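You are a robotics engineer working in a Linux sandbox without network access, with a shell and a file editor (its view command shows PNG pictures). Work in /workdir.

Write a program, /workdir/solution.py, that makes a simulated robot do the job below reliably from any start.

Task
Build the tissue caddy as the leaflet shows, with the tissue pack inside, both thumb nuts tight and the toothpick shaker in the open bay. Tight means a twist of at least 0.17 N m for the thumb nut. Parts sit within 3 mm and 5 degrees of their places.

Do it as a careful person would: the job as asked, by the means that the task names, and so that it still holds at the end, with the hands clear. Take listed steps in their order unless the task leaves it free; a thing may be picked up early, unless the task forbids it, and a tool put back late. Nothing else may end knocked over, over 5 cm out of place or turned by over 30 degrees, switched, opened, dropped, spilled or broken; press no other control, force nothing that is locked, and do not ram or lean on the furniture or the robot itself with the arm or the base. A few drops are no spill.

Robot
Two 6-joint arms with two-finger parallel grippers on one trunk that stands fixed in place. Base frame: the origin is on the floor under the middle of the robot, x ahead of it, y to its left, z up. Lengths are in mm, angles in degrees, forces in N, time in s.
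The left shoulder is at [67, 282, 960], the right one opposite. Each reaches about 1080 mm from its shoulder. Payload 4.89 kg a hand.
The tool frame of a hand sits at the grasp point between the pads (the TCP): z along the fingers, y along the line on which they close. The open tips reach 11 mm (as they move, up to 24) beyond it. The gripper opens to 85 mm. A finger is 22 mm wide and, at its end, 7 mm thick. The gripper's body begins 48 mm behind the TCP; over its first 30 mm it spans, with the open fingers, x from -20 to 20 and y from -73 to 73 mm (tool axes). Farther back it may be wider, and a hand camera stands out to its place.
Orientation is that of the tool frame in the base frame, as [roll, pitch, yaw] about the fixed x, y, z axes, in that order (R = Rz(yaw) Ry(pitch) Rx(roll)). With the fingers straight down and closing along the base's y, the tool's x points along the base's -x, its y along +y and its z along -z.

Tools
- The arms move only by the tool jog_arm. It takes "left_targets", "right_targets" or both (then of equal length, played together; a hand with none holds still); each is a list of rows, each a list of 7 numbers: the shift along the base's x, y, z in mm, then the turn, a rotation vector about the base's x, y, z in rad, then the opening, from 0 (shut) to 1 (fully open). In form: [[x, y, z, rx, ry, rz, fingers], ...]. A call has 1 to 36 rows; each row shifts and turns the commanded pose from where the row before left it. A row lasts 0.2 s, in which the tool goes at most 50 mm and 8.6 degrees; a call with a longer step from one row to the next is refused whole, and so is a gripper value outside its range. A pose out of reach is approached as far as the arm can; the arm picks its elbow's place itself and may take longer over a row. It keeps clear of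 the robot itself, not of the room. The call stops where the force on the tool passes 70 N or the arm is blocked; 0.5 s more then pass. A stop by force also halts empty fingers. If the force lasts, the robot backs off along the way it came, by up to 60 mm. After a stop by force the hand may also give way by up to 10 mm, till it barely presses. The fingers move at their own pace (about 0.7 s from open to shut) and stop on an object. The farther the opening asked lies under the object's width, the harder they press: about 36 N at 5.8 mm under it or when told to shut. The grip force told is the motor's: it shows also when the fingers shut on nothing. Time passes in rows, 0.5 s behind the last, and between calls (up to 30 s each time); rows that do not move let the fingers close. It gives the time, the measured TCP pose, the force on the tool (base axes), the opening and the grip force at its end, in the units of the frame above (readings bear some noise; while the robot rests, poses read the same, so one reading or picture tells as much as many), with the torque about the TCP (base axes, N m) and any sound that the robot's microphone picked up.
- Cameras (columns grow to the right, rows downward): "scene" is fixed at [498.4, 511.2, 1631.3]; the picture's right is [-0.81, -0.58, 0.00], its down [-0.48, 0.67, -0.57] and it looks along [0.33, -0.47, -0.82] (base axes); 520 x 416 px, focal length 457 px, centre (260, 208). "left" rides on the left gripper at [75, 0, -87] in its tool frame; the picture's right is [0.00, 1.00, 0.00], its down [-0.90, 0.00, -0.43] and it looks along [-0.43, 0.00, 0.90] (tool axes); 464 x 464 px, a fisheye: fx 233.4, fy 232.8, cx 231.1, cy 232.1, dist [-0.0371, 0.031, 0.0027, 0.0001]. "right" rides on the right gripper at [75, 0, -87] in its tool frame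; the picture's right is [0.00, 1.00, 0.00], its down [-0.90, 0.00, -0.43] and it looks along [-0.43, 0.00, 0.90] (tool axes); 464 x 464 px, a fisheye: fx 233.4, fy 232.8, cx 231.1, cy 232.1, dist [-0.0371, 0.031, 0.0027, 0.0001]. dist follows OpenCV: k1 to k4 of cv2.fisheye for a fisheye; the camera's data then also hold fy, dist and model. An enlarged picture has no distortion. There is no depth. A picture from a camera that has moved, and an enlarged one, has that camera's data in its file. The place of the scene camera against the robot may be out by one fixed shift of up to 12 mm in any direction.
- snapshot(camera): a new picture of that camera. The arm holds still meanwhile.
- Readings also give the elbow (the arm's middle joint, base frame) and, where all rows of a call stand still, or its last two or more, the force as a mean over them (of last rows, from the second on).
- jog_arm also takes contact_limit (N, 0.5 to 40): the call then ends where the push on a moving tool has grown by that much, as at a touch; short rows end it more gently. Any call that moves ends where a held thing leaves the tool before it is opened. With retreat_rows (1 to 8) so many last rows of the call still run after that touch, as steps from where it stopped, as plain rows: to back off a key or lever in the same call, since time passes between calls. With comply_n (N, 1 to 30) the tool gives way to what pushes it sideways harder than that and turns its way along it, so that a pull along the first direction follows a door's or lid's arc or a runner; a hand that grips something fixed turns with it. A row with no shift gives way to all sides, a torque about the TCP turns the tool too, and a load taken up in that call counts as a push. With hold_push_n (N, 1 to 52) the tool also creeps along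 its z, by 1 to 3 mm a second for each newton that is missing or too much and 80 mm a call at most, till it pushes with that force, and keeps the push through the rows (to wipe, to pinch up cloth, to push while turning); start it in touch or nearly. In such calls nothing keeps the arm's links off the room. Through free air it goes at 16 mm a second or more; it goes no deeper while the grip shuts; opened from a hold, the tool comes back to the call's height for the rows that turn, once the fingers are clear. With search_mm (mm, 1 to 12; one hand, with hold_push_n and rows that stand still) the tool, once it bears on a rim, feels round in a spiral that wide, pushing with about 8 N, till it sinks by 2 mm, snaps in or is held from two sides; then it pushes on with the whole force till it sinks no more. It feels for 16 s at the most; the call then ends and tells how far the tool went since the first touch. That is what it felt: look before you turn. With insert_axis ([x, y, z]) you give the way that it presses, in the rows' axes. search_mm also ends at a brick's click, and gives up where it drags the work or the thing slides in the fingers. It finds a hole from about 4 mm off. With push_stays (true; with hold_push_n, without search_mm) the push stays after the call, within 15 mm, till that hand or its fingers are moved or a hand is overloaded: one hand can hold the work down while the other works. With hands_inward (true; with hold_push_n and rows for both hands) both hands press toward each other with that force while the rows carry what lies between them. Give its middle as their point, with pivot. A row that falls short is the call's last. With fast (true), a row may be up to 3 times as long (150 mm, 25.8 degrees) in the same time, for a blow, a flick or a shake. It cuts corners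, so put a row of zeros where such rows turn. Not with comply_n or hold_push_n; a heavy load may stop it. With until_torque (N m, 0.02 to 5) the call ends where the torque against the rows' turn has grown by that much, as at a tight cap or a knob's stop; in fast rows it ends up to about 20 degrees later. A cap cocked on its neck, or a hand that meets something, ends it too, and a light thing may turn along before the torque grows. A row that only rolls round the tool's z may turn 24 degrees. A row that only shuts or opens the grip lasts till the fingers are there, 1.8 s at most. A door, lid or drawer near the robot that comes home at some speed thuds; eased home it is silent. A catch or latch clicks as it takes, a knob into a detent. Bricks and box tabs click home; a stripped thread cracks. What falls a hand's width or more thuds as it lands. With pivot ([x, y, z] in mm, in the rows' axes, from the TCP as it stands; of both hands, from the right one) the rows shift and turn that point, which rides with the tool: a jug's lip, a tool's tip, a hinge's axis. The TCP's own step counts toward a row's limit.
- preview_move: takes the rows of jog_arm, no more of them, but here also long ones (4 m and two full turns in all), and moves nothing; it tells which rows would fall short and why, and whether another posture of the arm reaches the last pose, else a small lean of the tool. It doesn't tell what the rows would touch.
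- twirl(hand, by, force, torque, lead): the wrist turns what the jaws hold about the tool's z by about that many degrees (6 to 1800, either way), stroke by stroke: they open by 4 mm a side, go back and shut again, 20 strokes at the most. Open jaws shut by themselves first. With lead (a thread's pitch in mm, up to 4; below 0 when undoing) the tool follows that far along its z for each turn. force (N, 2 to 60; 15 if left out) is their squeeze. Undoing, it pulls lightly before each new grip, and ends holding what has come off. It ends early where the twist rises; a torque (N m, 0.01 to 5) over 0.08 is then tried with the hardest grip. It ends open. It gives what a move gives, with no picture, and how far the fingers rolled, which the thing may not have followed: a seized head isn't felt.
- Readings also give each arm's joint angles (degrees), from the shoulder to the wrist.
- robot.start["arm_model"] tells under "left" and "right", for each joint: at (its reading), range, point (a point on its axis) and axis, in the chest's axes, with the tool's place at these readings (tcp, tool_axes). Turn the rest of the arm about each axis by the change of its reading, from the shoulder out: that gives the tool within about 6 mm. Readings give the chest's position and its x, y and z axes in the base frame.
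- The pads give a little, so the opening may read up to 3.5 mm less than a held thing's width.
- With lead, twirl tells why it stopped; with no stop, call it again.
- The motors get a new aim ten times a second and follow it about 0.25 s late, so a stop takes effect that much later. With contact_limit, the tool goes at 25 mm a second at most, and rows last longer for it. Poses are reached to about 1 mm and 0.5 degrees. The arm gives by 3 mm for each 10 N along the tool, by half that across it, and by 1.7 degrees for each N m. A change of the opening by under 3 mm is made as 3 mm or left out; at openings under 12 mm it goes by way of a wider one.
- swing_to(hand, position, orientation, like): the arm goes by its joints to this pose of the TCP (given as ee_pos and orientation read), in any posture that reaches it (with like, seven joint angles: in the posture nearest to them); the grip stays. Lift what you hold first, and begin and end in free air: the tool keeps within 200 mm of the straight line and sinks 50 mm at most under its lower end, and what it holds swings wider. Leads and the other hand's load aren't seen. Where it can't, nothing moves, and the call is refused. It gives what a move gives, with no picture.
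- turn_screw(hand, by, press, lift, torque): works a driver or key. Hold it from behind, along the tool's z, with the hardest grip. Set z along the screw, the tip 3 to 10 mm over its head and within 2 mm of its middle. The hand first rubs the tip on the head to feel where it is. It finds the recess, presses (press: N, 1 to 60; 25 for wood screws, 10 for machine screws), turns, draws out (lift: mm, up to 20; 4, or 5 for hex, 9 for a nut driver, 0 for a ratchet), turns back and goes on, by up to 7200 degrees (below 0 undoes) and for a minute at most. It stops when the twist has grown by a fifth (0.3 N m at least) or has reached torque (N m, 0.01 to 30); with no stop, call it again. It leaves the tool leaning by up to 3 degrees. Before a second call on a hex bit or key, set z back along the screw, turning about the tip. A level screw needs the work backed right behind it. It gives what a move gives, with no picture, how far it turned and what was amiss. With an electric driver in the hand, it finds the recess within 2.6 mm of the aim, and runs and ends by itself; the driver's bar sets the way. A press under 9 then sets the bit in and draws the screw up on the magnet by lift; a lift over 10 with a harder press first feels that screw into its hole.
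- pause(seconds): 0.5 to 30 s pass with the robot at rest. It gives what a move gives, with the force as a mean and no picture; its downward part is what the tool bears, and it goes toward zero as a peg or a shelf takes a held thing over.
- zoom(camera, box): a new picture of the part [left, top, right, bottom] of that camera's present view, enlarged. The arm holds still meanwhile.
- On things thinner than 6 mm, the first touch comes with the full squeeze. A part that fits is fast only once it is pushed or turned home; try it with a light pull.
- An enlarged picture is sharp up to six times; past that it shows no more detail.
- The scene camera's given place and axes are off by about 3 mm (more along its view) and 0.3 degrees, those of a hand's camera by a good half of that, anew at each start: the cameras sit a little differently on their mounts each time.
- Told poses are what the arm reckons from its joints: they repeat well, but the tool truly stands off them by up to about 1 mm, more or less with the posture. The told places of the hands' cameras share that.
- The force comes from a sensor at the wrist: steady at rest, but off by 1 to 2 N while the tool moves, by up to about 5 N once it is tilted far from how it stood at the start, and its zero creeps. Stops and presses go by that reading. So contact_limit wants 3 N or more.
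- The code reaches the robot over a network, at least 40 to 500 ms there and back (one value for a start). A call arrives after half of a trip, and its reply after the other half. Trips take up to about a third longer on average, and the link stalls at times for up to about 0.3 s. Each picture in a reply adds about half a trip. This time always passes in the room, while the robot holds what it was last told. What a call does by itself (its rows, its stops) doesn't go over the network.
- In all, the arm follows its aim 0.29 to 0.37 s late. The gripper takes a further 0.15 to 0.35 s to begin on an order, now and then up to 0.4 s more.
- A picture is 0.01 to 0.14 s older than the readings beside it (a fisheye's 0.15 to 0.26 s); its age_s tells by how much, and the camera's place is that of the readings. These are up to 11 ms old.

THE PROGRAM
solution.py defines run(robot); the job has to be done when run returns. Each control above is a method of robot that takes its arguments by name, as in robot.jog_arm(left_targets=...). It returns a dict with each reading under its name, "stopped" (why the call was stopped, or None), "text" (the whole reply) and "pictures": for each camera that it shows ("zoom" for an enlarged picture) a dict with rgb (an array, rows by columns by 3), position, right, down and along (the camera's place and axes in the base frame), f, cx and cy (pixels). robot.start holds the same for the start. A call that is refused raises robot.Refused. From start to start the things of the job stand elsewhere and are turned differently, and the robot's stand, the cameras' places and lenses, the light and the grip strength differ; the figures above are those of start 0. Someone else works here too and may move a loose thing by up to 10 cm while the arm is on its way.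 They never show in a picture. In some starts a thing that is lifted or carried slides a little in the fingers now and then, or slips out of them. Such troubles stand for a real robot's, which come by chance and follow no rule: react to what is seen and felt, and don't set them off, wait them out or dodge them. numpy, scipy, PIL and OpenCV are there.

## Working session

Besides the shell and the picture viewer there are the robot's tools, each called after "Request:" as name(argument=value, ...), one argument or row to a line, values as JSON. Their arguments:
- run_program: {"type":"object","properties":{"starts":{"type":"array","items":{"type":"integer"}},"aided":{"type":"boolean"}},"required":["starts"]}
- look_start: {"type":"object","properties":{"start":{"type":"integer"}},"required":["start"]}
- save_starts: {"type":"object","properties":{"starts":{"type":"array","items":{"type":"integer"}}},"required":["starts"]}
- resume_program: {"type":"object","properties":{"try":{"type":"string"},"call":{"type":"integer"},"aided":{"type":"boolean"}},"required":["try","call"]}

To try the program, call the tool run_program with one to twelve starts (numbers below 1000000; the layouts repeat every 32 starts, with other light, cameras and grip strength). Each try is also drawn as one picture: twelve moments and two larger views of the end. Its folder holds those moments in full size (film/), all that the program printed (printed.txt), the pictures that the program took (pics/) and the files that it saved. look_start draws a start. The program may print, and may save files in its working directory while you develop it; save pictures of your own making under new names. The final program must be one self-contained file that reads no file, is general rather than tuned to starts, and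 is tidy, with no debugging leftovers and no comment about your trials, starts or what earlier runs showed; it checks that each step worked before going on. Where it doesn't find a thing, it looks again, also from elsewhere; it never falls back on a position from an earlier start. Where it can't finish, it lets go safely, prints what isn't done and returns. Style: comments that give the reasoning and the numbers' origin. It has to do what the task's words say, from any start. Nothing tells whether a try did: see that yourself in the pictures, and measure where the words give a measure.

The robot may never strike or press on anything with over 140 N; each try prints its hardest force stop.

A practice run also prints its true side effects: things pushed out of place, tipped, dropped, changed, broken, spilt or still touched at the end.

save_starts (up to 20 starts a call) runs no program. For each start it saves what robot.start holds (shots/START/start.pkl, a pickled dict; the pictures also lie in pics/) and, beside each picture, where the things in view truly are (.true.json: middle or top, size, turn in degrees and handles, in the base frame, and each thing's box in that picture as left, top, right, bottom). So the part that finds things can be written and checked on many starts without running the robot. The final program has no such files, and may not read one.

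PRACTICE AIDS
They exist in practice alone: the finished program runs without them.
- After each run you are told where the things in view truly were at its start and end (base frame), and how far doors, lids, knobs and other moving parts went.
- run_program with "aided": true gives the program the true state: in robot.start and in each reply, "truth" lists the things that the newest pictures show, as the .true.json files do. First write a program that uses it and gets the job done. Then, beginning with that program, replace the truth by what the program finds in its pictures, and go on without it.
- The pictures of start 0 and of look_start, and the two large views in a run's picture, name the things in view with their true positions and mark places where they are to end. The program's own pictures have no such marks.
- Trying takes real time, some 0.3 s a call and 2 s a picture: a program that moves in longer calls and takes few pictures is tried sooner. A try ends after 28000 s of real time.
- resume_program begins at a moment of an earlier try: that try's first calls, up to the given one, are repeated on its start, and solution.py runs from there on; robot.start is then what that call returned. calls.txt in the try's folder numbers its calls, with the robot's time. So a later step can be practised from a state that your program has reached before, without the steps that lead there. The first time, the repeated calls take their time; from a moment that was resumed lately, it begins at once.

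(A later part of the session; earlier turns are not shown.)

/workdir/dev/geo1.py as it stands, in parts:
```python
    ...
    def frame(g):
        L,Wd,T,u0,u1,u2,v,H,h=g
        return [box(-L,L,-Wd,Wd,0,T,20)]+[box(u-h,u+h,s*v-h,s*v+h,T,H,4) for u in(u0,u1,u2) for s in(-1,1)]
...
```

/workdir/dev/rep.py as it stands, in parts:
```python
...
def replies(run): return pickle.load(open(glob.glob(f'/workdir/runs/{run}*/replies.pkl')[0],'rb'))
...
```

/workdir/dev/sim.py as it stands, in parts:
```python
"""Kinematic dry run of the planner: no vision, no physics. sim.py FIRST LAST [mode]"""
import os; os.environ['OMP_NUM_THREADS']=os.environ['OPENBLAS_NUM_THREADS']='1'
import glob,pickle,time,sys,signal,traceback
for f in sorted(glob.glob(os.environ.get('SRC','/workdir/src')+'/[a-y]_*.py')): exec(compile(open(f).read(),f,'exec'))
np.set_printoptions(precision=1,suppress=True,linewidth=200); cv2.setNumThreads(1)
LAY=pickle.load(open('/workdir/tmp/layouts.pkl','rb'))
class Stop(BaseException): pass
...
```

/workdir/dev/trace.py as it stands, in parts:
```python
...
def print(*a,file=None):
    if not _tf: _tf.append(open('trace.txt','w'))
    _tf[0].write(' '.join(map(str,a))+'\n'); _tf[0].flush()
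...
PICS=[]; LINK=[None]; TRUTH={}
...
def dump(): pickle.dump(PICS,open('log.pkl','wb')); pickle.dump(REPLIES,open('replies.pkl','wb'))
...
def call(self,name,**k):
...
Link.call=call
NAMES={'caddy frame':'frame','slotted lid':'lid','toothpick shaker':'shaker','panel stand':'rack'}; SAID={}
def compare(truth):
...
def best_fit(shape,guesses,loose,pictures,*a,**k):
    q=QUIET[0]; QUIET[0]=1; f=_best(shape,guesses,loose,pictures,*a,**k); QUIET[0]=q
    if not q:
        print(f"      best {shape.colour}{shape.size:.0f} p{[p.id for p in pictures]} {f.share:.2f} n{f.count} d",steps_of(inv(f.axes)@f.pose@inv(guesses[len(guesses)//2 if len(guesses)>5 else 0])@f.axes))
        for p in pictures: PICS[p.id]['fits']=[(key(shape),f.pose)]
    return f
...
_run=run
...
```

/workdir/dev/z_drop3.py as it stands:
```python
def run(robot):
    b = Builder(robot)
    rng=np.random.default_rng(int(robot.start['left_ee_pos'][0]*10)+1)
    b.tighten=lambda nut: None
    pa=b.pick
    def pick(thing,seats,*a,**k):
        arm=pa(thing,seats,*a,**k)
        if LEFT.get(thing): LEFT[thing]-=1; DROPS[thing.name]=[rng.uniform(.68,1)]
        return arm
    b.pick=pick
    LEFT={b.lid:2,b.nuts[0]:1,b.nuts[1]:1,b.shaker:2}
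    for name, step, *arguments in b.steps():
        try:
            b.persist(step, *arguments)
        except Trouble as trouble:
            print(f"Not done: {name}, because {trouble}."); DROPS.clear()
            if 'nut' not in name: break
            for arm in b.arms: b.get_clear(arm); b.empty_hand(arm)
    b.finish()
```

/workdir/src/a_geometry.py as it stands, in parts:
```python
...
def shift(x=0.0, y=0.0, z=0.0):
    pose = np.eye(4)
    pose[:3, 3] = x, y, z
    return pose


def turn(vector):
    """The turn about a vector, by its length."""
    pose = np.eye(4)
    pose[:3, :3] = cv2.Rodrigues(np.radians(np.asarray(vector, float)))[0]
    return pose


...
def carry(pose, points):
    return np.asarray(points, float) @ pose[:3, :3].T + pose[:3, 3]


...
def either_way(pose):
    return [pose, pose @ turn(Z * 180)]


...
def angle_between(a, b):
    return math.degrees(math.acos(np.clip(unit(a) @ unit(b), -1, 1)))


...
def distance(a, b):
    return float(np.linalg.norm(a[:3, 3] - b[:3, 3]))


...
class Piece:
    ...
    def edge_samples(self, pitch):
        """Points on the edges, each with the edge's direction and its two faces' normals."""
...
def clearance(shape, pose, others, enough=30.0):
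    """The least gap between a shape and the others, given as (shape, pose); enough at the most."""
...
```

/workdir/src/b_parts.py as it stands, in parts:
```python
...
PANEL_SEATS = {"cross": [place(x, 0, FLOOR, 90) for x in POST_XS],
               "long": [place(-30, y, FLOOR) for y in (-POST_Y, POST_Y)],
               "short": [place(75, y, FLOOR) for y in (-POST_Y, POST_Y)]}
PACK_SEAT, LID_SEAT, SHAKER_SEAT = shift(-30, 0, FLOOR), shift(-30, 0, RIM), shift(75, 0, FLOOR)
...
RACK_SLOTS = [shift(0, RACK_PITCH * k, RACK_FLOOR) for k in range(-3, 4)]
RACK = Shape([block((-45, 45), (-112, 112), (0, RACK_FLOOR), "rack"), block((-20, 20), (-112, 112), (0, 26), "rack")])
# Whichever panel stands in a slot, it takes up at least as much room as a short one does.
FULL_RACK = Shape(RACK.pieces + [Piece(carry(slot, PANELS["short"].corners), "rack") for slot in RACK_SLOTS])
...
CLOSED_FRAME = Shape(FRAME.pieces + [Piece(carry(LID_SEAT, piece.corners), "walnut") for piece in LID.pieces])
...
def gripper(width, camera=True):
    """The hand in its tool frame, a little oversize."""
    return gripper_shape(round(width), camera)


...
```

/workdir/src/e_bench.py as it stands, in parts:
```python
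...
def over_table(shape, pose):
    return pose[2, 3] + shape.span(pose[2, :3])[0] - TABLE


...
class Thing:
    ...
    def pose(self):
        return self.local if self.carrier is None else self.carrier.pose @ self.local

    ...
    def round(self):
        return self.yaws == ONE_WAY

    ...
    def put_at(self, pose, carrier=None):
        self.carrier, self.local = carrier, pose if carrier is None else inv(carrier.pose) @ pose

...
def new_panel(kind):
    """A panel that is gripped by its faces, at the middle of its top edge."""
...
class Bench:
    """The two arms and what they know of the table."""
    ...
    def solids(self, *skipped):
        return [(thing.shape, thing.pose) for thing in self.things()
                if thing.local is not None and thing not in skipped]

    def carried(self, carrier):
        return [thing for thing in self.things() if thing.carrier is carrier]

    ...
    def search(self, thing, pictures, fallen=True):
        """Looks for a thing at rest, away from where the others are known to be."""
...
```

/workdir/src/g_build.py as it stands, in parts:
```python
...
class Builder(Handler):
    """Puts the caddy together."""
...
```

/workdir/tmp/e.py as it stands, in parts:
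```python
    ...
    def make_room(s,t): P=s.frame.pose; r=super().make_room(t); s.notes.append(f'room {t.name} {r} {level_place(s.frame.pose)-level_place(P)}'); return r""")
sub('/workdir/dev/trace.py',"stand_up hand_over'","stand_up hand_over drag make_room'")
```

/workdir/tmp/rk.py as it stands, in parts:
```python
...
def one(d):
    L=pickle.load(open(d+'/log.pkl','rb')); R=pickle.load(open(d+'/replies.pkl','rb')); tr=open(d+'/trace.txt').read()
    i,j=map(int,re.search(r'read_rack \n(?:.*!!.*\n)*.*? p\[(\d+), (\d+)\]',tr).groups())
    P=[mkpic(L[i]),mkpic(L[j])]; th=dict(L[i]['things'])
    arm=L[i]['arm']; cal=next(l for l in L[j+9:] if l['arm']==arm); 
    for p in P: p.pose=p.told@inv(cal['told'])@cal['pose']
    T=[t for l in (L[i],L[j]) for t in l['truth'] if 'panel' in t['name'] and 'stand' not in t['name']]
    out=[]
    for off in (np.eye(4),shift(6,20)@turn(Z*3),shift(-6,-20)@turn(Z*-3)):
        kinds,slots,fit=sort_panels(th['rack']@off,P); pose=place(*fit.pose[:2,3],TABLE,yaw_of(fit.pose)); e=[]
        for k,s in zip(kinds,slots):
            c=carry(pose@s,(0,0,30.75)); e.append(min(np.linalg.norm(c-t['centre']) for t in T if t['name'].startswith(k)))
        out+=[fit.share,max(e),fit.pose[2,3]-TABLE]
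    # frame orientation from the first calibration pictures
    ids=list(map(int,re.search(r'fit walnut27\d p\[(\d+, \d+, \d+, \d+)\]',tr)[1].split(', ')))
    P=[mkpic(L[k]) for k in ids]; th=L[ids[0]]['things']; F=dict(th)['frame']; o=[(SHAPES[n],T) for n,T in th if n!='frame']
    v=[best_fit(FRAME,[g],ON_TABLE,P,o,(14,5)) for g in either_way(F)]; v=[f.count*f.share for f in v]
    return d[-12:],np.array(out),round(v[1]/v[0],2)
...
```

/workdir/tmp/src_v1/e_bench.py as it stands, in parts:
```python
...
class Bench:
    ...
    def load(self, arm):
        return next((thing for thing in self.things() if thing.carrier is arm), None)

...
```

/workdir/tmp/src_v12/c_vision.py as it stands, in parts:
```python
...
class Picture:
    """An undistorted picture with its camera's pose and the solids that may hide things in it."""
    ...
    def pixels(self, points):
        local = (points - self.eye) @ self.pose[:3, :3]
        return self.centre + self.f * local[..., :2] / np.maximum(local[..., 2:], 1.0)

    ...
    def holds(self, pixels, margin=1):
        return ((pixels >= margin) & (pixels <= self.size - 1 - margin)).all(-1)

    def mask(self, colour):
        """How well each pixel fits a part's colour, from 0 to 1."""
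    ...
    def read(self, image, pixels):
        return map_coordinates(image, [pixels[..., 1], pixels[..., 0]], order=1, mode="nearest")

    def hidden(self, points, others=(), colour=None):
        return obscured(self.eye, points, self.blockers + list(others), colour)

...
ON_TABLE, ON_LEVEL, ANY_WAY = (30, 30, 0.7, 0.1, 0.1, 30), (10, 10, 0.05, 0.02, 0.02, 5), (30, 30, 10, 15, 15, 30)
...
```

```bash
cd /workdir; cp -r src tmp/src_058; cat > dev/grab.py <<'EOF'
"""Replays a recorded run offline and saves the state at each recognise/search call. grab.py RUN RUNFILE SRC"""
import os,sys; os.environ['OMP_NUM_THREADS']=os.environ['OPENBLAS_NUM_THREADS']='1'
import glob,pickle,builtins
RUN,RUNFILE,SRC=sys.argv[1:4]
for f in sorted(glob.glob(SRC+'/[a-y]_*.py'))+[RUNFILE,'/workdir/dev/trace.py']: exec(compile(open(f).read(),f,'exec'))
os.makedirs('/tmp/grab/'+RUN,exist_ok=True); os.chdir('/tmp/grab/'+RUN)
old=pickle.load(open(f'/workdir/runs/{RUN}/replies.pkl','rb'))
class Stop(BaseException): pass
class R:
    start=old[0][1]
    class Refused(Exception): pass
    def __getattr__(s,n): raise Stop()
REPLAY.extend(old[1:]); CASES=[]
_r=Bench.recognise
def rec_(self,thing,pictures):
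    T=self.things()
    case=dict(n=self.link.n,i=T.index(thing),name=thing.name,closed=self.frame.shape is CLOSED_FRAME,edge=self.edge,ends=self.ends,
      things=[(t.name,None if t.local is None else t.pose,T.index(t.carrier) if t.carrier in T else None,t.origin,t.seat) for t in T],
      pics=[dict(PICS[p.id],blockers=[b[1] for b in p.blockers],pose=p.pose) for p in pictures])
    r=_r(self,thing,pictures); case['old']=(r,thing.pose); CASES.append(case); return r
Bench.recognise=rec_
try: _run(R())
except Stop: pass
except Exception as e: builtins.print(RUN,'out',repr(e))
pickle.dump(CASES,open(f'/tmp/grab/{RUN}.pkl','wb')); builtins.print(RUN,len(CASES),'left',len(REPLAY))
EOF
nproc; ls runs | grep ^058 | xargs -P 2 -I{} python3 dev/grab.py {} /workdir/dev/z_drop3.py /workdir/tmp/src_058
```

```text
2
058_start13 24 left 0
058_start1 38 left 0
058_start22 40 left 0
058_start27 11 left 0
058_start3 22 left 0
058_start17 37 left 0
058_start9 15 left 0
058_start5 41 left 0
```

```bash
cd /workdir; cat > dev/cases.py <<'EOF'
import os,sys; os.environ['OMP_NUM_THREADS']=os.environ['OPENBLAS_NUM_THREADS']='1'
import glob,pickle,time
for f in sorted(glob.glob(os.environ.get('SRC','/workdir/src')+'/[a-y]_*.py')): exec(compile(open(f).read(),f,'exec'))
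np.set_printoptions(precision=1,suppress=True,linewidth=200); cv2.setNumThreads(1)
LAY=pickle.load(open('/workdir/tmp/layouts.pkl','rb'))
NAMES={'caddy frame':'frame','slotted lid':'lid','toothpick shaker':'shaker','panel stand':'rack'}
class Rb:
    start=LAY[0]['start']
def pic(d):
    p=Picture(dict(rgb=d['rgb'],f=d['f'],cx=d['centre'][0]+.5,cy=d['centre'][1]+.5,position=d['told'][:3,3],right=d['told'][:3,0],down=d['told'][:3,1],along=d['told'][:3,2]),d['white'],blockers=[(gripper(d['w'],camera=False),d['hand'])]+[(gripper(85),b) for b in d.get('blockers',[])[1:]])
    p.pose=d['pose']; return p
def load(c):
    b=Builder(Rb()); b.edge,b.ends=c['edge'],c['ends']; b.panels=[new_panel(t[0].split()[0]) for t in c['things'] if t[0].endswith(' panel')]
    if b.panels: b.rack.shape=RACK
    if c['closed']: b.frame.shape=CLOSED_FRAME
    T=b.things()
    for t,(n,P,car,o,s) in zip(T,c['things']):
        if P is not None: t.put_at(P,None if car is None else T[car])
        t.origin,t.seat=o,s
    t=T[c['i']]; tr=[x for d in c['pics'] for x in d['truth'] or [] if NAMES.get(x['name'],x['name'])==t.name]
    return b,t,[pic(d) for d in c['pics']],tr
def err(t,pose,tr):
    if not tr: return 'not in view'
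    m=carry(pose,t.shape.middle); x=min(tr,key=lambda x:np.linalg.norm(m-x['centre']))
    return f"off {np.linalg.norm(m-x['centre']):5.1f} tilt {angle_between(pose[:3,2],Z):3.0f}/{x.get('tilt')}"
def cases(pat='*'):
    for f in sorted(glob.glob(f'/tmp/grab/{pat}.pkl')):
        for c in pickle.load(open(f,'rb')): yield os.path.basename(f)[:-4],c
EOF
cat > tmp/t.py <<'EOF'
exec(open('/workdir/dev/cases.py').read())
def fill(shape,pose,pictures,others):
    pts=[]
    for piece in shape.pieces:
        if piece.colour:
            m=piece.corners.mean(0); s=piece.edge_samples(9)[:,0]
            pts.append(m+(s-m)*0.7)
    pts=carry(pose,np.concatenate(pts)); v=[]
    for p in pictures:
        px=p.pixels(pts); ok=p.holds(px)&~p.hidden(pts,others); v+=list(p.read(p.mask(shape.colour),px[ok]))
    return np.mean(v) if v else -1
for run,c in cases():
    if c['name']!='lid': continue
    b,t,P,tr=load(c); print(run,c['n'],'old',c['old'][0],err(t,c['old'][1],tr))
    G=[('last',t.pose),('orig',t.origin)]+([('seat',b.frame.pose@t.seat)] if t.seat is not None else [])
    for a in (-60,60):
        p=t.pose@shift(*t.shape.middle)@turn(X*a)@shift(*-t.shape.middle); G.append((f'tip{a}',shift(z=-over_table(t.shape,p))@p))
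    for nm,g in G:
        if g is None: continue
        for ln,loose in (('T',ON_TABLE),('A',ANY_WAY)):
            f=best_fit(t.shape,[g],loose,P,b.solids(t),(24,14,7,3,2) if 'tip' in nm else (14,7,3,2))
            if f.share>0.45: print(f'     {nm:7}{ln} share {f.share:.2f} n{f.count:4} fill {fill(t.shape,f.pose,P,b.solids(t)):.2f}',err(t,f.pose,tr))
EOF
python3 tmp/t.py
```

```text
058_start1 324 old True off   0.3 tilt   1/0
     last   A share 0.96 n 234 fill 1.00 off   0.3 tilt   1/0
     tip-60 T share 0.62 n  53 fill 0.84 off  46.8 tilt  60/0
     tip-60 A share 0.95 n 104 fill 1.00 off   5.4 tilt   4/0
058_start1 344 old False off  86.1 tilt   0/52
     tip-60 T share 0.49 n 226 fill 0.91 off   5.2 tilt  60/52
     tip-60 A share 0.92 n 335 fill 0.99 off   2.0 tilt  52/52
     tip60  A share 0.56 n 262 fill 0.96 off  90.7 tilt  99/52
058_start1 387 old True off   1.5 tilt   0/0
     last   T share 0.92 n 487 fill 1.00 off   1.6 tilt   0/0
     last   A share 0.92 n 489 fill 1.00 off   1.6 tilt   0/0
     tip-60 A share 0.92 n 489 fill 1.00 off   1.7 tilt   0/0
     tip60  A share 0.92 n 489 fill 1.00 off   1.7 tilt   0/0
058_start1 406 old True off   1.2 tilt   0/0
     orig   T share 0.91 n 500 fill 1.00 off   1.3 tilt   0/0
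     orig   A share 0.91 n 499 fill 1.00 off   1.4 tilt   0/0
     tip-60 A share 0.91 n 499 fill 1.00 off   1.4 tilt   0/0
     tip60  A share 0.91 n 500 fill 1.00 off   1.4 tilt   0/0
058_start13 286 old True off   0.8 tilt   0/0
     orig   A share 0.50 n   5 fill 0.18 off 364.2 tilt   6/0
     seat   T share 0.87 n 271 fill 1.00 off   0.8 tilt   0/0
     seat   A share 0.89 n 277 fill 1.00 off   1.0 tilt   1/0
     tip-60 T share 0.74 n  89 fill 0.97 off  43.0 tilt  60/0
058_start13 307 old False off 119.9 tilt   0/10
     tip60  A share 0.87 n 368 fill 1.00 off   0.9 tilt  10/10
058_start17 273 old True off   1.4 tilt   7/6
     seat   T share 0.64 n 141 fill 0.94 off   8.8 tilt   0/6
     seat   A share 0.89 n 210 fill 1.00 off   1.4 tilt   7/6
     tip-60 A share 0.47 n 181 fill 0.70 off  72.5 tilt  84/6
     tip60  T share 0.74 n  67 fill 0.72 off  50.6 tilt  60/6
     tip60  A share 0.90 n 214 fill 1.00 off   1.4 tilt   7/6
058_start17 293 old False off  85.5 tilt   0/51
     tip-60 A share 0.53 n 106 fill 0.90 off  37.2 tilt  59/51
     tip60  T share 0.55 n 241 fill 0.92 off   5.8 tilt  60/51
     tip60  A share 0.93 n 319 fill 0.99 off   1.6 tilt  52/51
058_start17 334 old True off   1.3 tilt   0/0
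     last   T share 0.93 n 494 fill 1.00 off   1.3 tilt   0/0
     last   A share 0.94 n 497 fill 1.00 off   1.3 tilt   1/0
     tip-60 A share 0.51 n 217 fill 0.83 off  44.2 tilt  55/0
     tip60  A share 0.94 n 497 fill 1.00 off   1.3 tilt   1/0
058_start22 308 old False off  80.5 tilt   0/58
     tip-60 T share 0.82 n 235 fill 1.00 off   2.5 tilt  60/58
     tip-60 A share 0.82 n 232 fill 0.99 off   2.1 tilt  59/58
     tip60  A share 0.47 n  47 fill 0.91 off  32.1 tilt  51/58
058_start22 335 old True off   1.7 tilt   0/0
     last   T share 0.84 n 414 fill 0.99 off   1.7 tilt   0/0
     last   A share 0.84 n 412 fill 0.99 off   1.7 tilt   1/0
     tip-60 A share 0.84 n 412 fill 0.99 off   1.7 tilt   0/0
     tip60  A share 0.59 n 287 fill 0.99 off   1.3 tilt   2/0
058_start22 355 old True off   1.5 tilt  13/12
     seat   T share 0.57 n  82 fill 0.90 off  15.6 tilt   0/12
     seat   A share 0.86 n 174 fill 1.00 off   1.5 tilt  13/12
     tip-60 T share 0.85 n  71 fill 0.68 off  57.3 tilt  60/12
     tip-60 A share 0.85 n 172 fill 1.00 off   1.4 tilt  13/12
     tip60  T share 0.48 n 151 fill 0.66 off  85.6 tilt  60/12
     tip60  A share 0.79 n 161 fill 0.93 off   6.4 tilt  20/12
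058_start27 267 old False off  93.6 tilt   0/7
     tip-60 T share 0.66 n 140 fill 0.80 off  60.8 tilt  60/7
     tip-60 A share 0.73 n 190 fill 0.70 off  69.7 tilt  85/7
     tip60  A share 0.81 n 225 fill 0.99 off 133.9 tilt  62/7
058_start27 299 old True off   1.1 tilt   7/7
     seat   T share 0.46 n 100 fill 1.00 off  11.1 tilt   0/7
     seat   A share 0.78 n 159 fill 1.00 off   1.1 tilt   7/7
     tip-60 T share 0.66 n 126 fill 0.82 off  60.7 tilt  60/7
     tip-60 A share 0.69 n 176 fill 0.70 off  69.6 tilt  85/7
     tip60  A share 0.52 n 175 fill 0.69 off 102.0 tilt  62/7
058_start27 318 old False off 145.4 tilt   0/180
058_start27 423 old True off   0.6 tilt   0/180
     last   T share 0.96 n 533 fill 1.00 off   0.8 tilt   0/180
     last   A share 0.96 n 533 fill 1.00 off   0.9 tilt   0/180
     tip60  A share 0.96 n 532 fill 1.00 off   0.9 tilt   0/180
058_start3 369 old False off 124.8 tilt   0/10
058_start3 388 old True off   1.2 tilt  48/47
     last   A share 0.86 n 291 fill 1.00 off   1.2 tilt  48/47
     tip60  A share 0.88 n 297 fill 1.00 off   1.9 tilt  48/47
058_start5 297 old True off  55.8 tilt  18/68
     seat   A share 0.51 n  97 fill 0.26 off  55.8 tilt  18/68
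     tip-60 T share 0.54 n  88 fill 0.73 off  36.6 tilt  60/68
     tip-60 A share 0.92 n 335 fill 0.99 off   1.0 tilt 112/68
     tip60  T share 0.69 n 163 fill 0.82 off   7.5 tilt  60/68
     tip60  A share 0.90 n 332 fill 0.99 off   1.0 tilt  68/68
058_start5 309 old True off  70.8 tilt   0/68
     last   T share 0.59 n 118 fill 0.21 off  58.8 tilt  18/68
     last   A share 0.57 n 123 fill 0.24 off  78.5 tilt   5/68
     seat   T share 0.71 n 126 fill 0.19 off  70.8 tilt   0/68
     seat   A share 0.76 n 138 fill 0.21 off  71.1 tilt  14/68
     tip-60 T share 0.85 n 129 fill 0.52 off  46.3 tilt  42/68
     tip-60 A share 0.59 n 278 fill 0.80 off   5.8 tilt 119/68
     tip60  T share 0.72 n 143 fill 0.86 off  16.0 tilt  78/68
     tip60  A share 0.59 n 275 fill 0.80 off  36.0 tilt  60/68
058_start9 271 old False off  79.2 tilt   0/57
     tip60  T share 0.60 n 177 fill 0.98 off   7.6 tilt  60/57
     tip60  A share 0.85 n 237 fill 0.99 off   0.7 tilt  57/57
058_start9 311 old True off   0.6 tilt   0/0
     last   T share 0.67 n 346 fill 1.00 off   5.7 tilt   0/0
     last   A share 0.94 n 498 fill 1.00 off   0.6 tilt   0/0
058_start9 330 old False off 881.4 tilt   0/180
058_start9 362 old False off 881.4 tilt   0/180
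058_start9 394 old False off 881.4 tilt   0/180
058_start9 426 old False off 881.4 tilt   0/180
058_start9 458 old False off 881.4 tilt   0/180
```

```bash
cd /workdir; awk '/INJECTED drop of lid 0.69/{on=1} on' runs/058_start1/trace.txt | head -24 | cut -c1-170; awk '/INJECTED drop of lid 0.70/{on=1} on' runs/058_start27/trace.txt | grep -v "best walnut273" | head -30 | cut -c1-170;  awk '/INJECTED drop of lid 0.80/{on=1} on' runs/058_start27/trace.txt | grep -v "best walnut273" | head -90 | cut -c1-170
```

```text
INJECTED drop of lid 0.69 [816.4   7.2 875.2]
trying again: the right arm was stopped: the held thing left the tool
[335 720s] recover 
[336 722s] find_again frame
      !! truth lid [851. -26. 782.] yaw 73.0 tilt 52 off [  4.59 -23.66 -82.69] 2
      best walnut273 p[93, 94] 0.84 n181 d [ 1.11 -0.67  0.62 -0.01 -0.02 -0.51]
      best walnut273 p[93, 94] 0.14 n28 d [-47.3   -4.48   0.07   0.    -0.    51.62]
   found (771.20,-9.26,740.00) yaw -109.49 tilt 0.00
[340 732s] find_again lid
      best walnut194 p[95, 96] 0.07 n33 d [ 5.04  9.07 -0.    0.    0.   -0.33]
      best walnut194 p[95, 96] 0.12 n34 d [41.41 -9.19 -0.25 -0.    0.01 29.1 ]
      best walnut194 p[95, 96] 0.27 n59 d [11.8  -5.32  0.18 -0.   -0.    2.17]
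      best walnut194 p[95, 96] 0.10 n39 d [-19.11 -10.74   5.61  15.26 -28.96  10.98]
      best walnut194 p[95, 96] 0.17 n41 d [ 23.52  -3.2   13.66  13.15 -21.21  34.  ]
      best walnut194 p[95, 96] 0.24 n53 d [  1.55  -1.96  11.13  -8.27 -13.61   0.69]
      locate walnut194 p[95, 96] ['835,-17,740,73 s0.31 0.64', '835,-17,740,73 s0.30 0.64']
   found (834.59,-16.86,740.00) yaw 73.41 tilt 0.00
[344 742s] fit lid 
[344 742s] stand_up lid
[344 742s] set_aside lid
[344 742s] drag lid
[344 742s] make_room lid
[344 742s] set_aside thumb nut 
   grasp thumb nut   left [690.55  93.66 765.7 ] (-10.814548256715165, array([-0., -0.,  0.])) goal (758.50,220.00,740.00) yaw 4.19 tilt 0.00
INJECTED drop of lid 0.70 [693.1 -83.8 883.6]
trying again: the right arm was stopped: the held thing left the tool
[258 499s] recover 
[259 500s] find_again frame
      !! truth lid [ 722. -130.  832.] yaw -116.0 tilt 7 off [ 54.44 -64.11 -41.  ] 8
      locate walnut273 p[74, 75] ['749,-97,740,-115 s0.66 0.36']
   found (748.69,-96.60,740.00) yaw -115.48 tilt 0.00
[263 509s] find_again lid
      !! truth frame [743. -80. 787.] yaw 56.0 tilt 0 off [-5.69 16.6   0.  ] -9
      !! truth cross panel [768. -43. 787.] yaw -33.0 tilt 0 off [-25.85 -41.19   0.25] -8
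      !! truth cross panel [ 686. -168.  787.] yaw -33.0 tilt 0 off [-17.52  23.39   0.25] -8
      !! truth cross panel [802.   6. 787.] yaw -34.0 tilt 0 off [8.15 7.81 0.25] -9
      !! truth long panel [693. -83. 787.] yaw 56.0 tilt 0 off [-32.48 -30.69   0.25] -9
      !! truth long panel [ 759. -128.  787.] yaw 57.0 tilt 0 off [-38.7  -41.28   0.25] -8
      !! truth short panel [818. -40. 787.] yaw 56.0 tilt 0 off [ 65.46 141.51   0.25] -9
      !! truth short panel [751.   4. 787.] yaw 57.0 tilt 0 off [ 70.69 151.1    0.25] -8
      !! truth tissue pack [ 726. -106.  781.] yaw -123.0 tilt 0 off [-35.59 -36.48  -0.  ] -8
      best walnut194 p[76, 77] 0.10 n32 d [  4.77 -20.1   -0.22  -0.     0.     1.86]
      best walnut194 p[76, 77] 0.16 n68 d [ 10.34 -18.11  -0.27  -0.01  -0.    -0.12]
      best walnut194 p[76, 77] 0.30 n58 d [-19.17 -24.6    0.13  -0.01  -0.     3.45]
      best walnut194 p[76, 77] 0.20 n70 d [  5.81 -26.01 -22.6  -14.79 -23.25   0.92]
      best walnut194 p[76, 77] 0.15 n49 d [ -9.96 -26.97  -4.54  14.    17.87  18.2 ]
      best walnut194 p[76, 77] 0.20 n63 d [ 6.39 38.42  5.29 -0.92 11.5   1.09]
      locate walnut194 p[76, 77] []
      locate walnut194 p[78, 79] []
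      locate walnut194 p[80, 81] []
      locate walnut194 p[82, 83] []
      locate walnut194 p[84, 85] []
trying again: the lid is lost
[291 572s] recover 
INJECTED drop of lid 0.80 [ 700.2 -101.7  875.3]
trying again: the right arm was stopped: the held thing left the tool
[309 608s] recover 
[310 610s] find_again frame
      !! truth lid [598. -58. 744.] yaw -122.0 tilt 180 off [ -74.85   29.22 -121.12] -5
   found (743.93,-81.09,740.00) yaw 56.42 tilt 0.00
[314 619s] find_again lid
      best walnut194 p[94, 95] 0.07 n26 d [-8.96  5.49  0.   -0.    0.   -4.71]
      best walnut194 p[94, 95] 0.08 n25 d [  4.84 -32.59   0.03  -0.    -0.    13.88]
      best walnut194 p[94, 95] 0.00 n1 d [ 17.26 -13.08   0.01  -0.    -0.     4.44]
      best walnut194 p[94, 95] 0.14 n53 d [-16.68   0.23   9.55 -31.57  -3.11  16.13]
      best walnut194 p[94, 95] 0.09 n22 d [  4.26 -11.42   2.07  -8.59   0.01   3.68]
      best walnut194 p[94, 95] 0.01 n2 d [-0.07 -0.08  0.   -0.    0.    0.02]
      locate walnut194 p[94, 95] ['599,-59,740,58 s0.50 0.94', '599,-59,740,58 s0.48 0.94', '599,-60,746,58 s0.47 0.82']
   found (599.12,-58.69,740.00) yaw 57.97 tilt 0.00
[318 629s] fit lid 
[318 629s] stand_up lid
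   grasp lid   46.0   right [571.99 -41.72 764.05] (57.973101694770534, array([-0., -0.,  0.])) goal (727.34,-106.09,818.00) yaw 56.42 tilt 0.00
      best walnut194 p[96] 0.89 n221 d [ 0.06 -0.28 -0.04  0.03  0.01 -0.09]
  [323 640s] opening 29.0 right [571.5, -41.8, 763.9] [179.6, 0.0, -121.9] F [-0.1, 1.0, -0.6] T [-0.11, -0.02, -0.02] w 36.0 31.6
      !! truth lid [599. -58. 744.] yaw -122.0 tilt 180 off [-0.17  0.97 -0.  ] 0
      best walnut194 p[97] 0.87 n146 d [ 0.51 -0.16  0.02 -0.   -0.    0.11]
      !! truth lid [ 785. -144.  865.] yaw -124.0 tilt 179 off [-0.9   0.79  0.38] -1
      best walnut194 p[99, 98] 0.74 n214 d [ 0.86  0.12  0.71  0.93  0.07 -0.31]
      fit walnut273 p[99, 98] 0.96 n131 d [ 0.05 -0.34  0.1  -0.04 -0.    0.09] [ 1.14  0.73  0.96 -0.01  0.   -0.04]
      fit walnut194 p[99, 98] 0.82 n238 d [  0.48   0.21 -15.03   0.63  -0.08   0.01] 
   in hand [  0.3  -33.22  23.31   0.61  -0.11   0.01] frame (743.98,-81.40,740.00) yaw 56.51 tilt 0.00
   [331 658s] settled [ 0.07 -0.33  0.37 -0.19  0.19  0.12]
    [332 660s] jog_arm >> stopped in row 9 (right hand): TOUCH
  [332 660s] lower right 32.0 -> 7.5 right [700.7, -87.8, 858.9] [179.2, -0.2, -123.6] F [0.5, 1.0, -0.1] T [0.0, 0.08, 0.01] w 36.0 31.1
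   [335 665s] settled [ 0.32  0.36 -0.11  0.31  0.19  0.12]
    [336 667s] jog_arm >> stopped in row 9 (right hand): TOUCH
  [336 667s] lower right 32.0 -> 8.1 right [698.8, -88.8, 858.5] [179.7, 0.0, -123.6] F [-1.1, 0.2, 0.0] T [-0.14, -0.14, -0.01] w 36.0 31.2
   [339 671s] settled [-0.14  0.12  0.18 -0.19  0.29  0.12]
    [340 674s] jog_arm >> stopped in row 10 (right hand): TOUCH
  [340 674s] lower right 32.0 -> 8.0 right [700.2, -87.2, 858.6] [179.2, -0.3, -123.6] F [-0.3, 0.6, 0.4] T [-0.07, -0.02, -0.04] w 36.0 30.4
   [343 678s] settled [-0.39  0.08  0.06 -0.19  0.29  0.12]
    [344 681s] jog_arm >> stopped in row 11 (right hand): TOUCH
  [344 681s] lower right 32.0 -> 8.0 right [701.2, -87.7, 858.7] [179.3, -0.2, -123.6] F [-0.9, 1.4, 0.0] T [-0.22, -0.05, 0.0] w 36.0 31.0
   [348 687s] settled [ 0.1   0.28 -0.34  0.01  0.09  0.12]
    [349 689s] jog_arm >> stopped in row 10 (right hand): TOUCH
  [349 689s] lower right 32.0 -> 8.5 right [701.0, -86.6, 858.5] [179.5, -0.2, -123.6] F [-1.0, 0.6, 0.1] T [0.0, -0.11, 0.04] w 36.0 31.5
trying again: the lid doesn't go home
[349 689s] recover 
[350 691s] find_again frame
      !! truth lid [ 702. -452.  961.] yaw 180.0 tilt 179 off [0.16 1.38 0.34] 0
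      !! truth lid [ 702. -452.  960.] yaw 180.0 tilt 179 off [ 0.06  1.58 -0.26] 0
   found (744.05,-80.30,740.00) yaw 56.45 tilt 0.00
[355 702s] fit lid 
      !! truth lid [ 785. -143.  864.] yaw -124.0 tilt 180 off [-0.65  1.1  -0.18] -0
      best walnut194 p[103, 102] 0.89 n304 d [-0.29  0.2   0.11 -0.01 -0.   -0.08]
      fit walnut273 p[103, 102] 0.92 n144 d [-0.41 -0.99  0.19 -0.01 -0.02  0.04] [-0.26  0.48  0.6  -0.01  0.02 -0.03]
      fit walnut194 p[103, 102] 0.86 n297 d [-0.32  0.52 -0.83 -0.27 -0.04 -0.07] 
   in hand [ -0.07 -32.68  22.85   0.31  -0.14  -0.06] frame (743.62,-81.29,740.00) yaw 56.49 tilt 0.00
   [364 723s] settled [-0.09  0.4   0.19 -0.29  0.06  0.13]
    [365 725s] jog_arm >> stopped in row 9 (right hand): TOUCH
  [365 725s] lower right 32.0 -> 7.4 right [700.1, -87.8, 858.6] [179.5, -0.2, -123.7] F [-1.0, 0.9, 0.6] T [-0.08, -0.09, 0.03] w 36.0 30.9
   [369 731s] settled [-0.02  0.28  0.21  0.21 -0.04  0.13]
    [370 733s] jog_arm >> stopped in row 8 (right hand): TOUCH
  [370 733s] lower right 32.0 -> 7.2 right [698.8, -87.6, 858.5] [179.9, 0.0, -123.7] F [0.1, 0.5, -0.6] T [-0.04, 0.0, -0.01] w 36.0 30.5
   [372 736s] settled [-0.06  0.34 -0.01 -0.29  0.06  0.13]
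    [373 738s] jog_arm >> stopped in row 10 (right hand): TOUCH
  [373 738s] lower right 32.0 -> 7.5 right [700.5, -88.2, 858.7] [179.5, -0.2, -123.7] F [-0.4, 1.2, -0.1] T [-0.1, -0.03, 0.03] w 36.0 31.2
   [378 746s] settled [-0.05  0.12  0.36  0.11 -0.04  0.23]
    [379 748s] jog_arm >> stopped in row 8 (right hand): TOUCH
  [379 748s] lower right 32.0 -> 7.1 right [700.5, -86.8, 858.5] [179.8, -0.1, -123.8] F [0.2, -0.2, -0.2] T [0.04, 0.04, 0.0] w 36.0 30.7
   [381 750s] settled [ 0.24 -0.15 -0.52 -0.09 -0.04  0.23]
    [382 753s] jog_arm >> stopped in row 10 (right hand): TOUCH
  [382 753s] lower right 32.0 -> 8.0 right [699.1, -89.5, 858.6] [179.7, -0.1, -123.8] F [-0.2, 1.0, 0.4] T [-0.17, -0.03, -0.03] w 36.0 31.0
trying again: the lid doesn't go home
[382 753s] recover 
[383 755s] find_again frame
      !! truth lid [ 703. -452.  960.] yaw -180.0 tilt 179 off [ 0.51  0.99 -0.91] -0
   found (744.00,-80.08,740.00) yaw 56.44 tilt 0.00
[388 766s] fit lid 
      best walnut194 p[107, 106] 0.81 n237 d [ 0.53 -0.16  1.18  0.62 -0.04 -0.34]
      fit walnut273 p[107, 106] 0.93 n131 d [-0.38 -1.04  0.07 -0.04  0.01  0.1 ] [ 0.59  0.5   0.5  -0.01  0.04 -0.05]
      fit walnut194 p[107, 106] 0.82 n239 d [  0.27  -0.15 -14.51   0.1   -0.07  -0.06] 
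   in hand [  0.16 -32.99  23.06   0.4   -0.26  -0.12] frame (743.63,-81.08,740.00) yaw 56.53 tilt 0.00
   [396 788s] settled [ 0.12  0.33 -0.57  0.1   0.34  0.02]
    [397 790s] jog_arm >> stopped in row 9 (right hand): TOUCH
  [397 790s] lower right 32.0 -> 7.9 right [700.1, -87.5, 858.9] [179.6, -0.3, -123.6] F [0.4, 0.2, -0.2] T [0.09, -0.01, -0.03] w 36.0 31.2
   [399 793s] settled [-0.06 -0.    0.08 -0.    0.04  0.02]
    [400 795s] jog_arm >> stopped in row 8 (right hand): TOUCH
  [400 795s] lower right 32.0 -> 7.6 right [700.9, -87.8, 858.6] [179.6, -0.3, -123.6] F [-0.1, 1.8, 0.2] T [-0.34, 0.02, -0.01] w 36.0 30.9
   [401 796s] settled [ 0.27  0.08  0.18 -0.    0.04  0.02]
    [402 798s] jog_arm >> stopped in row 9 (right hand): TOUCH
  [402 798s] lower right 32.0 -> 7.4 right [700.5, -86.6, 858.7] [179.6, -0.3, -123.6] F [0.8, 0.9, -0.1] T [-0.12, 0.12, 0.0] w 36.0 30.6
   [404 801s] settled [-0.05 -0.11  0.29 -0.    0.04  0.02]
    [405 804s] jog_arm >> stopped in row 9 (right hand): TOUCH
```

```bash
cd /workdir; ls runs/*/log.pkl | wc -l; grep -l "find_again \(cross\|long\|short\|tissue\)" runs/0[3-5]*/trace.txt | wc -l; grep -c "find_again \(cross\|long\|short\)" runs/0[3-5]*/trace.txt | grep -v ":0" | tr '\n' ' '; df -h /tmp /workdir | tail -2
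```

```text
223
63
runs/030_start100/trace.txt:1 runs/030_start101/trace.txt:1 runs/030_start109/trace.txt:1 runs/030_start110/trace.txt:1 runs/030_start98/trace.txt:1 runs/031_start128/trace.txt:1 runs/031_start136/trace.txt:1 runs/031_start137/trace.txt:6 runs/032_start137/trace.txt:1 runs/032_start161/trace.txt:4 runs/032_start164/trace.txt:1 runs/033_start17/trace.txt:1 runs/033_start195/trace.txt:2 runs/034_start226/trace.txt:1 runs/034_start231/trace.txt:1 runs/034_start48/trace.txt:1 runs/034_start49/trace.txt:1 runs/034_start50/trace.txt:2 runs/034_start51/trace.txt:1 runs/034_start52/trace.txt:2 runs/037_start273/trace.txt:1 runs/046_start29/trace.txt:1 runs/047_start0/trace.txt:5 runs/047_start3/trace.txt:5 runs/047_start30/trace.txt:5 runs/053_start322/trace.txt:1 runs/057_start9/trace.txt:2 runs/058_start1/trace.txt:1 runs/058_start22/trace.txt:1 runs/058_start3/trace.txt:2 runs/058_start5/trace.txt:1 /dev/vda        252G   36G   46G  45% /
/dev/vda        252G   36G   46G  45% /
```

```bash
cd /workdir; cat >> dev/cases.py <<'EOF'
import re as _re
def logcases(pat,names=('lid','panel','pack','frame'),every=1):
    for d in sorted(glob.glob(f'/workdir/runs/{pat}')):
        if not os.path.exists(d+'/log.pkl') or not os.path.exists(d+'/trace.txt'): continue
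        L=open(d+'/trace.txt').read().split('\n'); PI=None; k=0
        for i,l in enumerate(L):
            m=_re.match(r'\[(\d+) \d+s\] find_again (.*)',l)
            if not m or not m[2].strip().split()[-1] in names: continue
            name=m[2].strip()
            if name=='frame':
                k+=1
                if k%every and not any('INJECTED drop of lid' in x or 'fit lid' in x for x in L[max(0,i-12):i]): continue
            ids=_re.search(r'p\[(\d+), (\d+)\]',' '.join(L[i+1:i+14])); fo=next((x for x in L[i+1:i+60] if x.startswith(('   found','trying'))),'')
            if not ids: continue
            PI=PI or pickle.load(open(d+'/log.pkl','rb'))
            if int(ids[2])>=len(PI): continue
            P=[dict(PI[int(x)]) for x in ids.groups()]; TH=P[0]['things']
            b=Builder(Rb()); b.edge,b.ends=LAY[0]['edge'],LAY[0]['ends']; b.panels=[new_panel(n.split()[0]) for n,_ in TH if n.endswith(' panel')]
            if b.panels: b.rack.shape=RACK
            T=b.things(); used=set()
            for n,pose in TH:
                t=next((t for t in T if t.name==n and t not in used),None)
                if t: used.add(t); t.put_at(pose)
            if b.lid.local is None: b.frame.shape=CLOSED_FRAME
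            seats=lambda t:PANEL_SEATS[t.name.split()[0]] if t in b.panels else [PACK_SEAT] if t is b.pack else [LID_SEAT] if t is b.lid else [SHAKER_SEAT] if t is b.shaker else []
            for t in T:
                if t.local is not None and any(distance(t.pose,b.frame.pose@s)<1.5 for s in seats(t)): t.put_at(t.pose,b.frame)
            C=[t for t in T if t.name==name]
            if len(C)>1:
                C=[t for t in C if t.carrier is None] or C
                t=min(C,key=lambda t:-(over_table(t.shape,t.pose)>9 or t.fallen)*1000+min(distance(t.pose,b.rack.pose@s) for s in RACK_SLOTS)*-1+0*np.linalg.norm(t.middle-P[0]['hand'][:3,3]))
            else: t=C[0]
            if t is not b.frame:
                first=next(p['things'] for p in PI if len(p['things'])>=17 or len(p['things'])==len(TH))
                idx=[x for x in T if x.name==name].index(t); t.origin=[p for n,p in first if n==name][idx]
                free=[s for s in seats(t) if not any(o is not t and o.local is not None and o.name==name and distance(o.pose,b.frame.pose@s)<3 for o in T)]
                if free: t.seat=min(either_way(free[0]),key=lambda s:np.abs(b.frame.pose@s-t.pose)[:3,:3].sum())
            tr=[x for p in P for x in p['truth'] or [] if NAMES.get(x['name'],x['name'])==name]
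            yield os.path.basename(d),int(m[1]),b,t,[pic(p) for p in P],tr,fo.strip()
EOF
cat > tmp/e.py <<'EOF'
import sys; sys.path.insert(0,'dev')
from ed import *
EOF
cat dev/ed.py
```

```text
def sub(f,a,b,n=1):
    f=f if '/' in f else __import__('glob').glob(f'/workdir/src/{f}_*.py')[0]
    s=open(f).read(); assert s.count(a)>=1,(f,a); open(f,'w').write(s.replace(a,b) if n==0 else s.replace(a,b,n))
def between(f,a,b,new):
    f=f if '/' in f else __import__('glob').glob(f'/workdir/src/{f}_*.py')[0]
    s=open(f).read(); i=s.index(a); j=s.index(b,i+1) if b else len(s); open(f,'w').write(s[:i]+new+s[j:])
```

```bash
cd /workdir; cat > tmp/t.py <<'EOF'
exec(open('/workdir/dev/cases.py').read())
def fill(shape,pose,pictures,others):
    M=np.array([piece.corners.mean(0) for piece in shape.pieces])[shape.owners]
    pts=carry(pose,0.7*shape.edges[:,0]+0.3*M); v=[]
    for p in pictures:
        px=p.pixels(pts); ok=p.holds(px)&~p.hidden(pts,others); v+=list(p.read(p.mask(shape.colour),px[ok]))
    return np.mean(v) if v else -1
for run,n,b,t,P,tr,fo in logcases(sys.argv[1],every=12):
    print(run,n,t.name,fo[:60])
    G=[('last',t.pose),('orig',t.origin)]+([('seat',b.frame.pose@t.seat)] if t.seat is not None else [])
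    for a in (-60,60) if t.name[-3:] in('lid','nel') else ():
        p=t.pose@shift(*t.shape.middle)@turn(X*a)@shift(*-t.shape.middle); G.append((f'tip{a}',shift(z=-over_table(t.shape,p))@p))
    for nm,g in G:
        if g is None: continue
        for ln,loose in (('T',ON_TABLE),('A',ANY_WAY)):
            if ln=='T' and 'tip' in nm or ln=='A' and t is b.frame: continue
            f=best_fit(t.shape,[g],loose,P,b.solids(t),(24,14,7,3,2) if t is not b.frame else (14,7,3,2))
            if f.share>0.5 and f.count>=20 or t is b.frame: print(f'     {t.name.split()[-1]:6}{nm:7}{ln} share {f.share:.2f} n{f.count:4} fill {fill(t.shape,f.pose,P,b.solids(t)):.2f} gap {clearance(t.shape,f.pose,b.solids(t,*b.carried(t))):.0f} low {over_table(t.shape,f.pose):.0f} at {f.pose[:3,3]} moved {distance(f.pose,g):.0f}',err(t,f.pose,tr))
    sys.stdout.flush()
EOF
(timeout 560 python3 tmp/t.py '05[5-8]_*' > tmp/r1.txt 2>&1 &  timeout 560 python3 tmp/t.py '0[34][0-7]_*' > tmp/r2.txt 2>&1; wait); wc -l tmp/r?.txt; tail -3 tmp/r1.txt tmp/r2.txt
```

```text
  136 tmp/r1.txt
   10 tmp/r2.txt
  146 totaltail: option used in invalid context -- 3
```

```bash
cd /workdir; tail -n 8 tmp/r1.txt | cut -c1-200; tail -n 8 tmp/r2.txt | cut -c1-200
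```

```text
     frame last   T share 0.92 n 425 fill 0.92 gap -2 low 2 at [701.1 -42.7 739.8] moved 0 off   2.0 tilt   0/0
Traceback (most recent call last):
  File "/workdir/tmp/t.py", line 8, in <module>
    for run,n,b,t,P,tr,fo in logcases(sys.argv[1],every=12):
                             ~~~~~~~~^^^^^^^^^^^^^^^^^^^^^^
  File "<string>", line 59, in logcases
  File "<string>", line 59, in <lambda>
TypeError: The numpy boolean negative, the `-` operator, is not supported, use the `~` operator or the logical_not function instead.
     pack  orig   A share 0.77 n 153 fill 0.77 gap 30 low -10 at [ 785.6 -407.6  762. ] moved 58 off   1.9 tilt  85/0
Traceback (most recent call last):
  File "/workdir/tmp/t.py", line 8, in <module>
    for run,n,b,t,P,tr,fo in logcases(sys.argv[1],every=12):
                             ~~~~~~~~^^^^^^^^^^^^^^^^^^^^^^
  File "<string>", line 59, in logcases
  File "<string>", line 59, in <lambda>
TypeError: The numpy boolean negative, the `-` operator, is not supported, use the `~` operator or the logical_not function instead.
```

```bash
cd /workdir; sed -i 's/-(over_table(t.shape,t.pose)>9 or t.fallen)\*1000/-1000*int(over_table(t.shape,t.pose)>9 or t.fallen)/' dev/cases.py; (timeout 560 python3 tmp/t.py '05[5-8]_*' > tmp/r1.txt 2>&1 &  timeout 560 python3 tmp/t.py '0[34][0-7]_*' > tmp/r2.txt 2>&1; wait); wc -l tmp/r?.txt; tail -n 2 tmp/r1.txt tmp/r2.txt | cut -c1-150
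cat > tmp/an.py <<'EOF'
import re,numpy as np,collections
rows=collections.defaultdict(list)
for l in open('/workdir/tmp/r1.txt').readlines()+open('/workdir/tmp/r2.txt').readlines():
    if not l.startswith('    '): head=l.strip(); continue
    m=re.search(r'(\w+) +(\S+) *([TA]) share (\S+) n *(\d+) fill (\S+) gap (\S+) low (\S+) at \[(.*)\] moved (\d+) (.*)',l)
    if not m: continue
    e=re.search(r'off +(\S+)',m[11]); ok=None
    if e: ok=float(e[1])<4.5 if not 4.5<=float(e[1])<15 else 'near'
    else:
        f=re.search(r'found \((\S+),(\S+),(\S+)\)',head)
        if f: ok='agree' if np.linalg.norm(np.array(m[9].split(),float)-[float(x) for x in f.groups()])<5 else 'differ'
    if float(m[4])>.5: rows[m[1],str(ok)].append((float(m[6]),float(m[7]),float(m[8]),float(m[4]),head[:24],m[2]+m[3]))
for k in sorted(rows):
    R=rows[k]; A=np.array([r[:4] for r in R]); print(k,len(R),'fill',np.percentile(A[:,0],[0,5,25,50,75,100]).round(2),'gap',np.percentile(A[:,1],[0,5,25,50]).round(0),'low',np.percentile(A[:,2],[0,5,25]).round(0))
EOF
python3 tmp/an.py
```

```text
  324 tmp/r1.txt
  577 tmp/r2.txt
  901 total
==> tmp/r1.txt <==
058_start9 422 lid trying again: the lid is lost
058_start9 454 lid trying again: the lid is lost

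==> tmp/r2.txt <==
     panel tip-60 A share 0.90 n 166 fill 1.00 gap 30 low -2 at [678.8 465.7 744.5] moved 46 off   1.8 tilt  93/90
     panel tip60  A share 0.90 n 166 fill 1.00 gap 30 low -2 at [678.6 465.8 745.6] moved 67 off   1.9 tilt  94/90
('frame', 'True') 53 fill [0.32 0.46 0.6  0.66 0.74 0.95] gap [-6. -4. -1. 26.] low [2. 2. 2.]
('lid', 'False') 22 fill [0.19 0.19 0.71 0.84 0.94 0.99] gap [-22. -18.  -5.  -4.] low [-94. -94. -40.]
('lid', 'True') 117 fill [0.97 0.98 0.99 1.   1.   1.  ] gap [-5. -4. -1.  0.] low [-3. -2. -1.]
('lid', 'near') 6 fill [0.79 0.82 0.93 0.94 0.96 1.  ] gap [-4. -4. -3. -2.] low [-4. -1. 22.]
('pack', 'False') 5 fill [0.78 0.78 0.8  0.93 0.95 0.96] gap [30. 30. 30. 30.] low [-12. -10.  -4.]
('pack', 'True') 179 fill [0.75 0.76 0.79 0.85 0.96 1.  ] gap [-1.  3. 30. 30.] low [-10.  -3.  -2.]
('pack', 'agree') 5 fill [1. 1. 1. 1. 1. 1.] gap [ 8.  8.  8. 30.] low [-4. -4. -3.]
('pack', 'near') 23 fill [0.75 0.75 0.79 0.93 0.94 0.94] gap [ 3.  6. 30. 30.] low [-10.  -9.  -8.]
('panel', 'False') 39 fill [0.67 0.71 0.78 0.89 0.97 1.  ] gap [-13. -13. -11.  -7.] low [-15.  -7.  -4.]
('panel', 'True') 149 fill [0.93 0.97 0.99 1.   1.   1.  ] gap [-12.  -9.  -9.  -3.] low [-6. -3.  0.]
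('panel', 'near') 14 fill [0.86 0.86 0.96 1.   1.   1.  ] gap [-13. -11.  -7.  -4.] low [-17. -10.  -4.]
```

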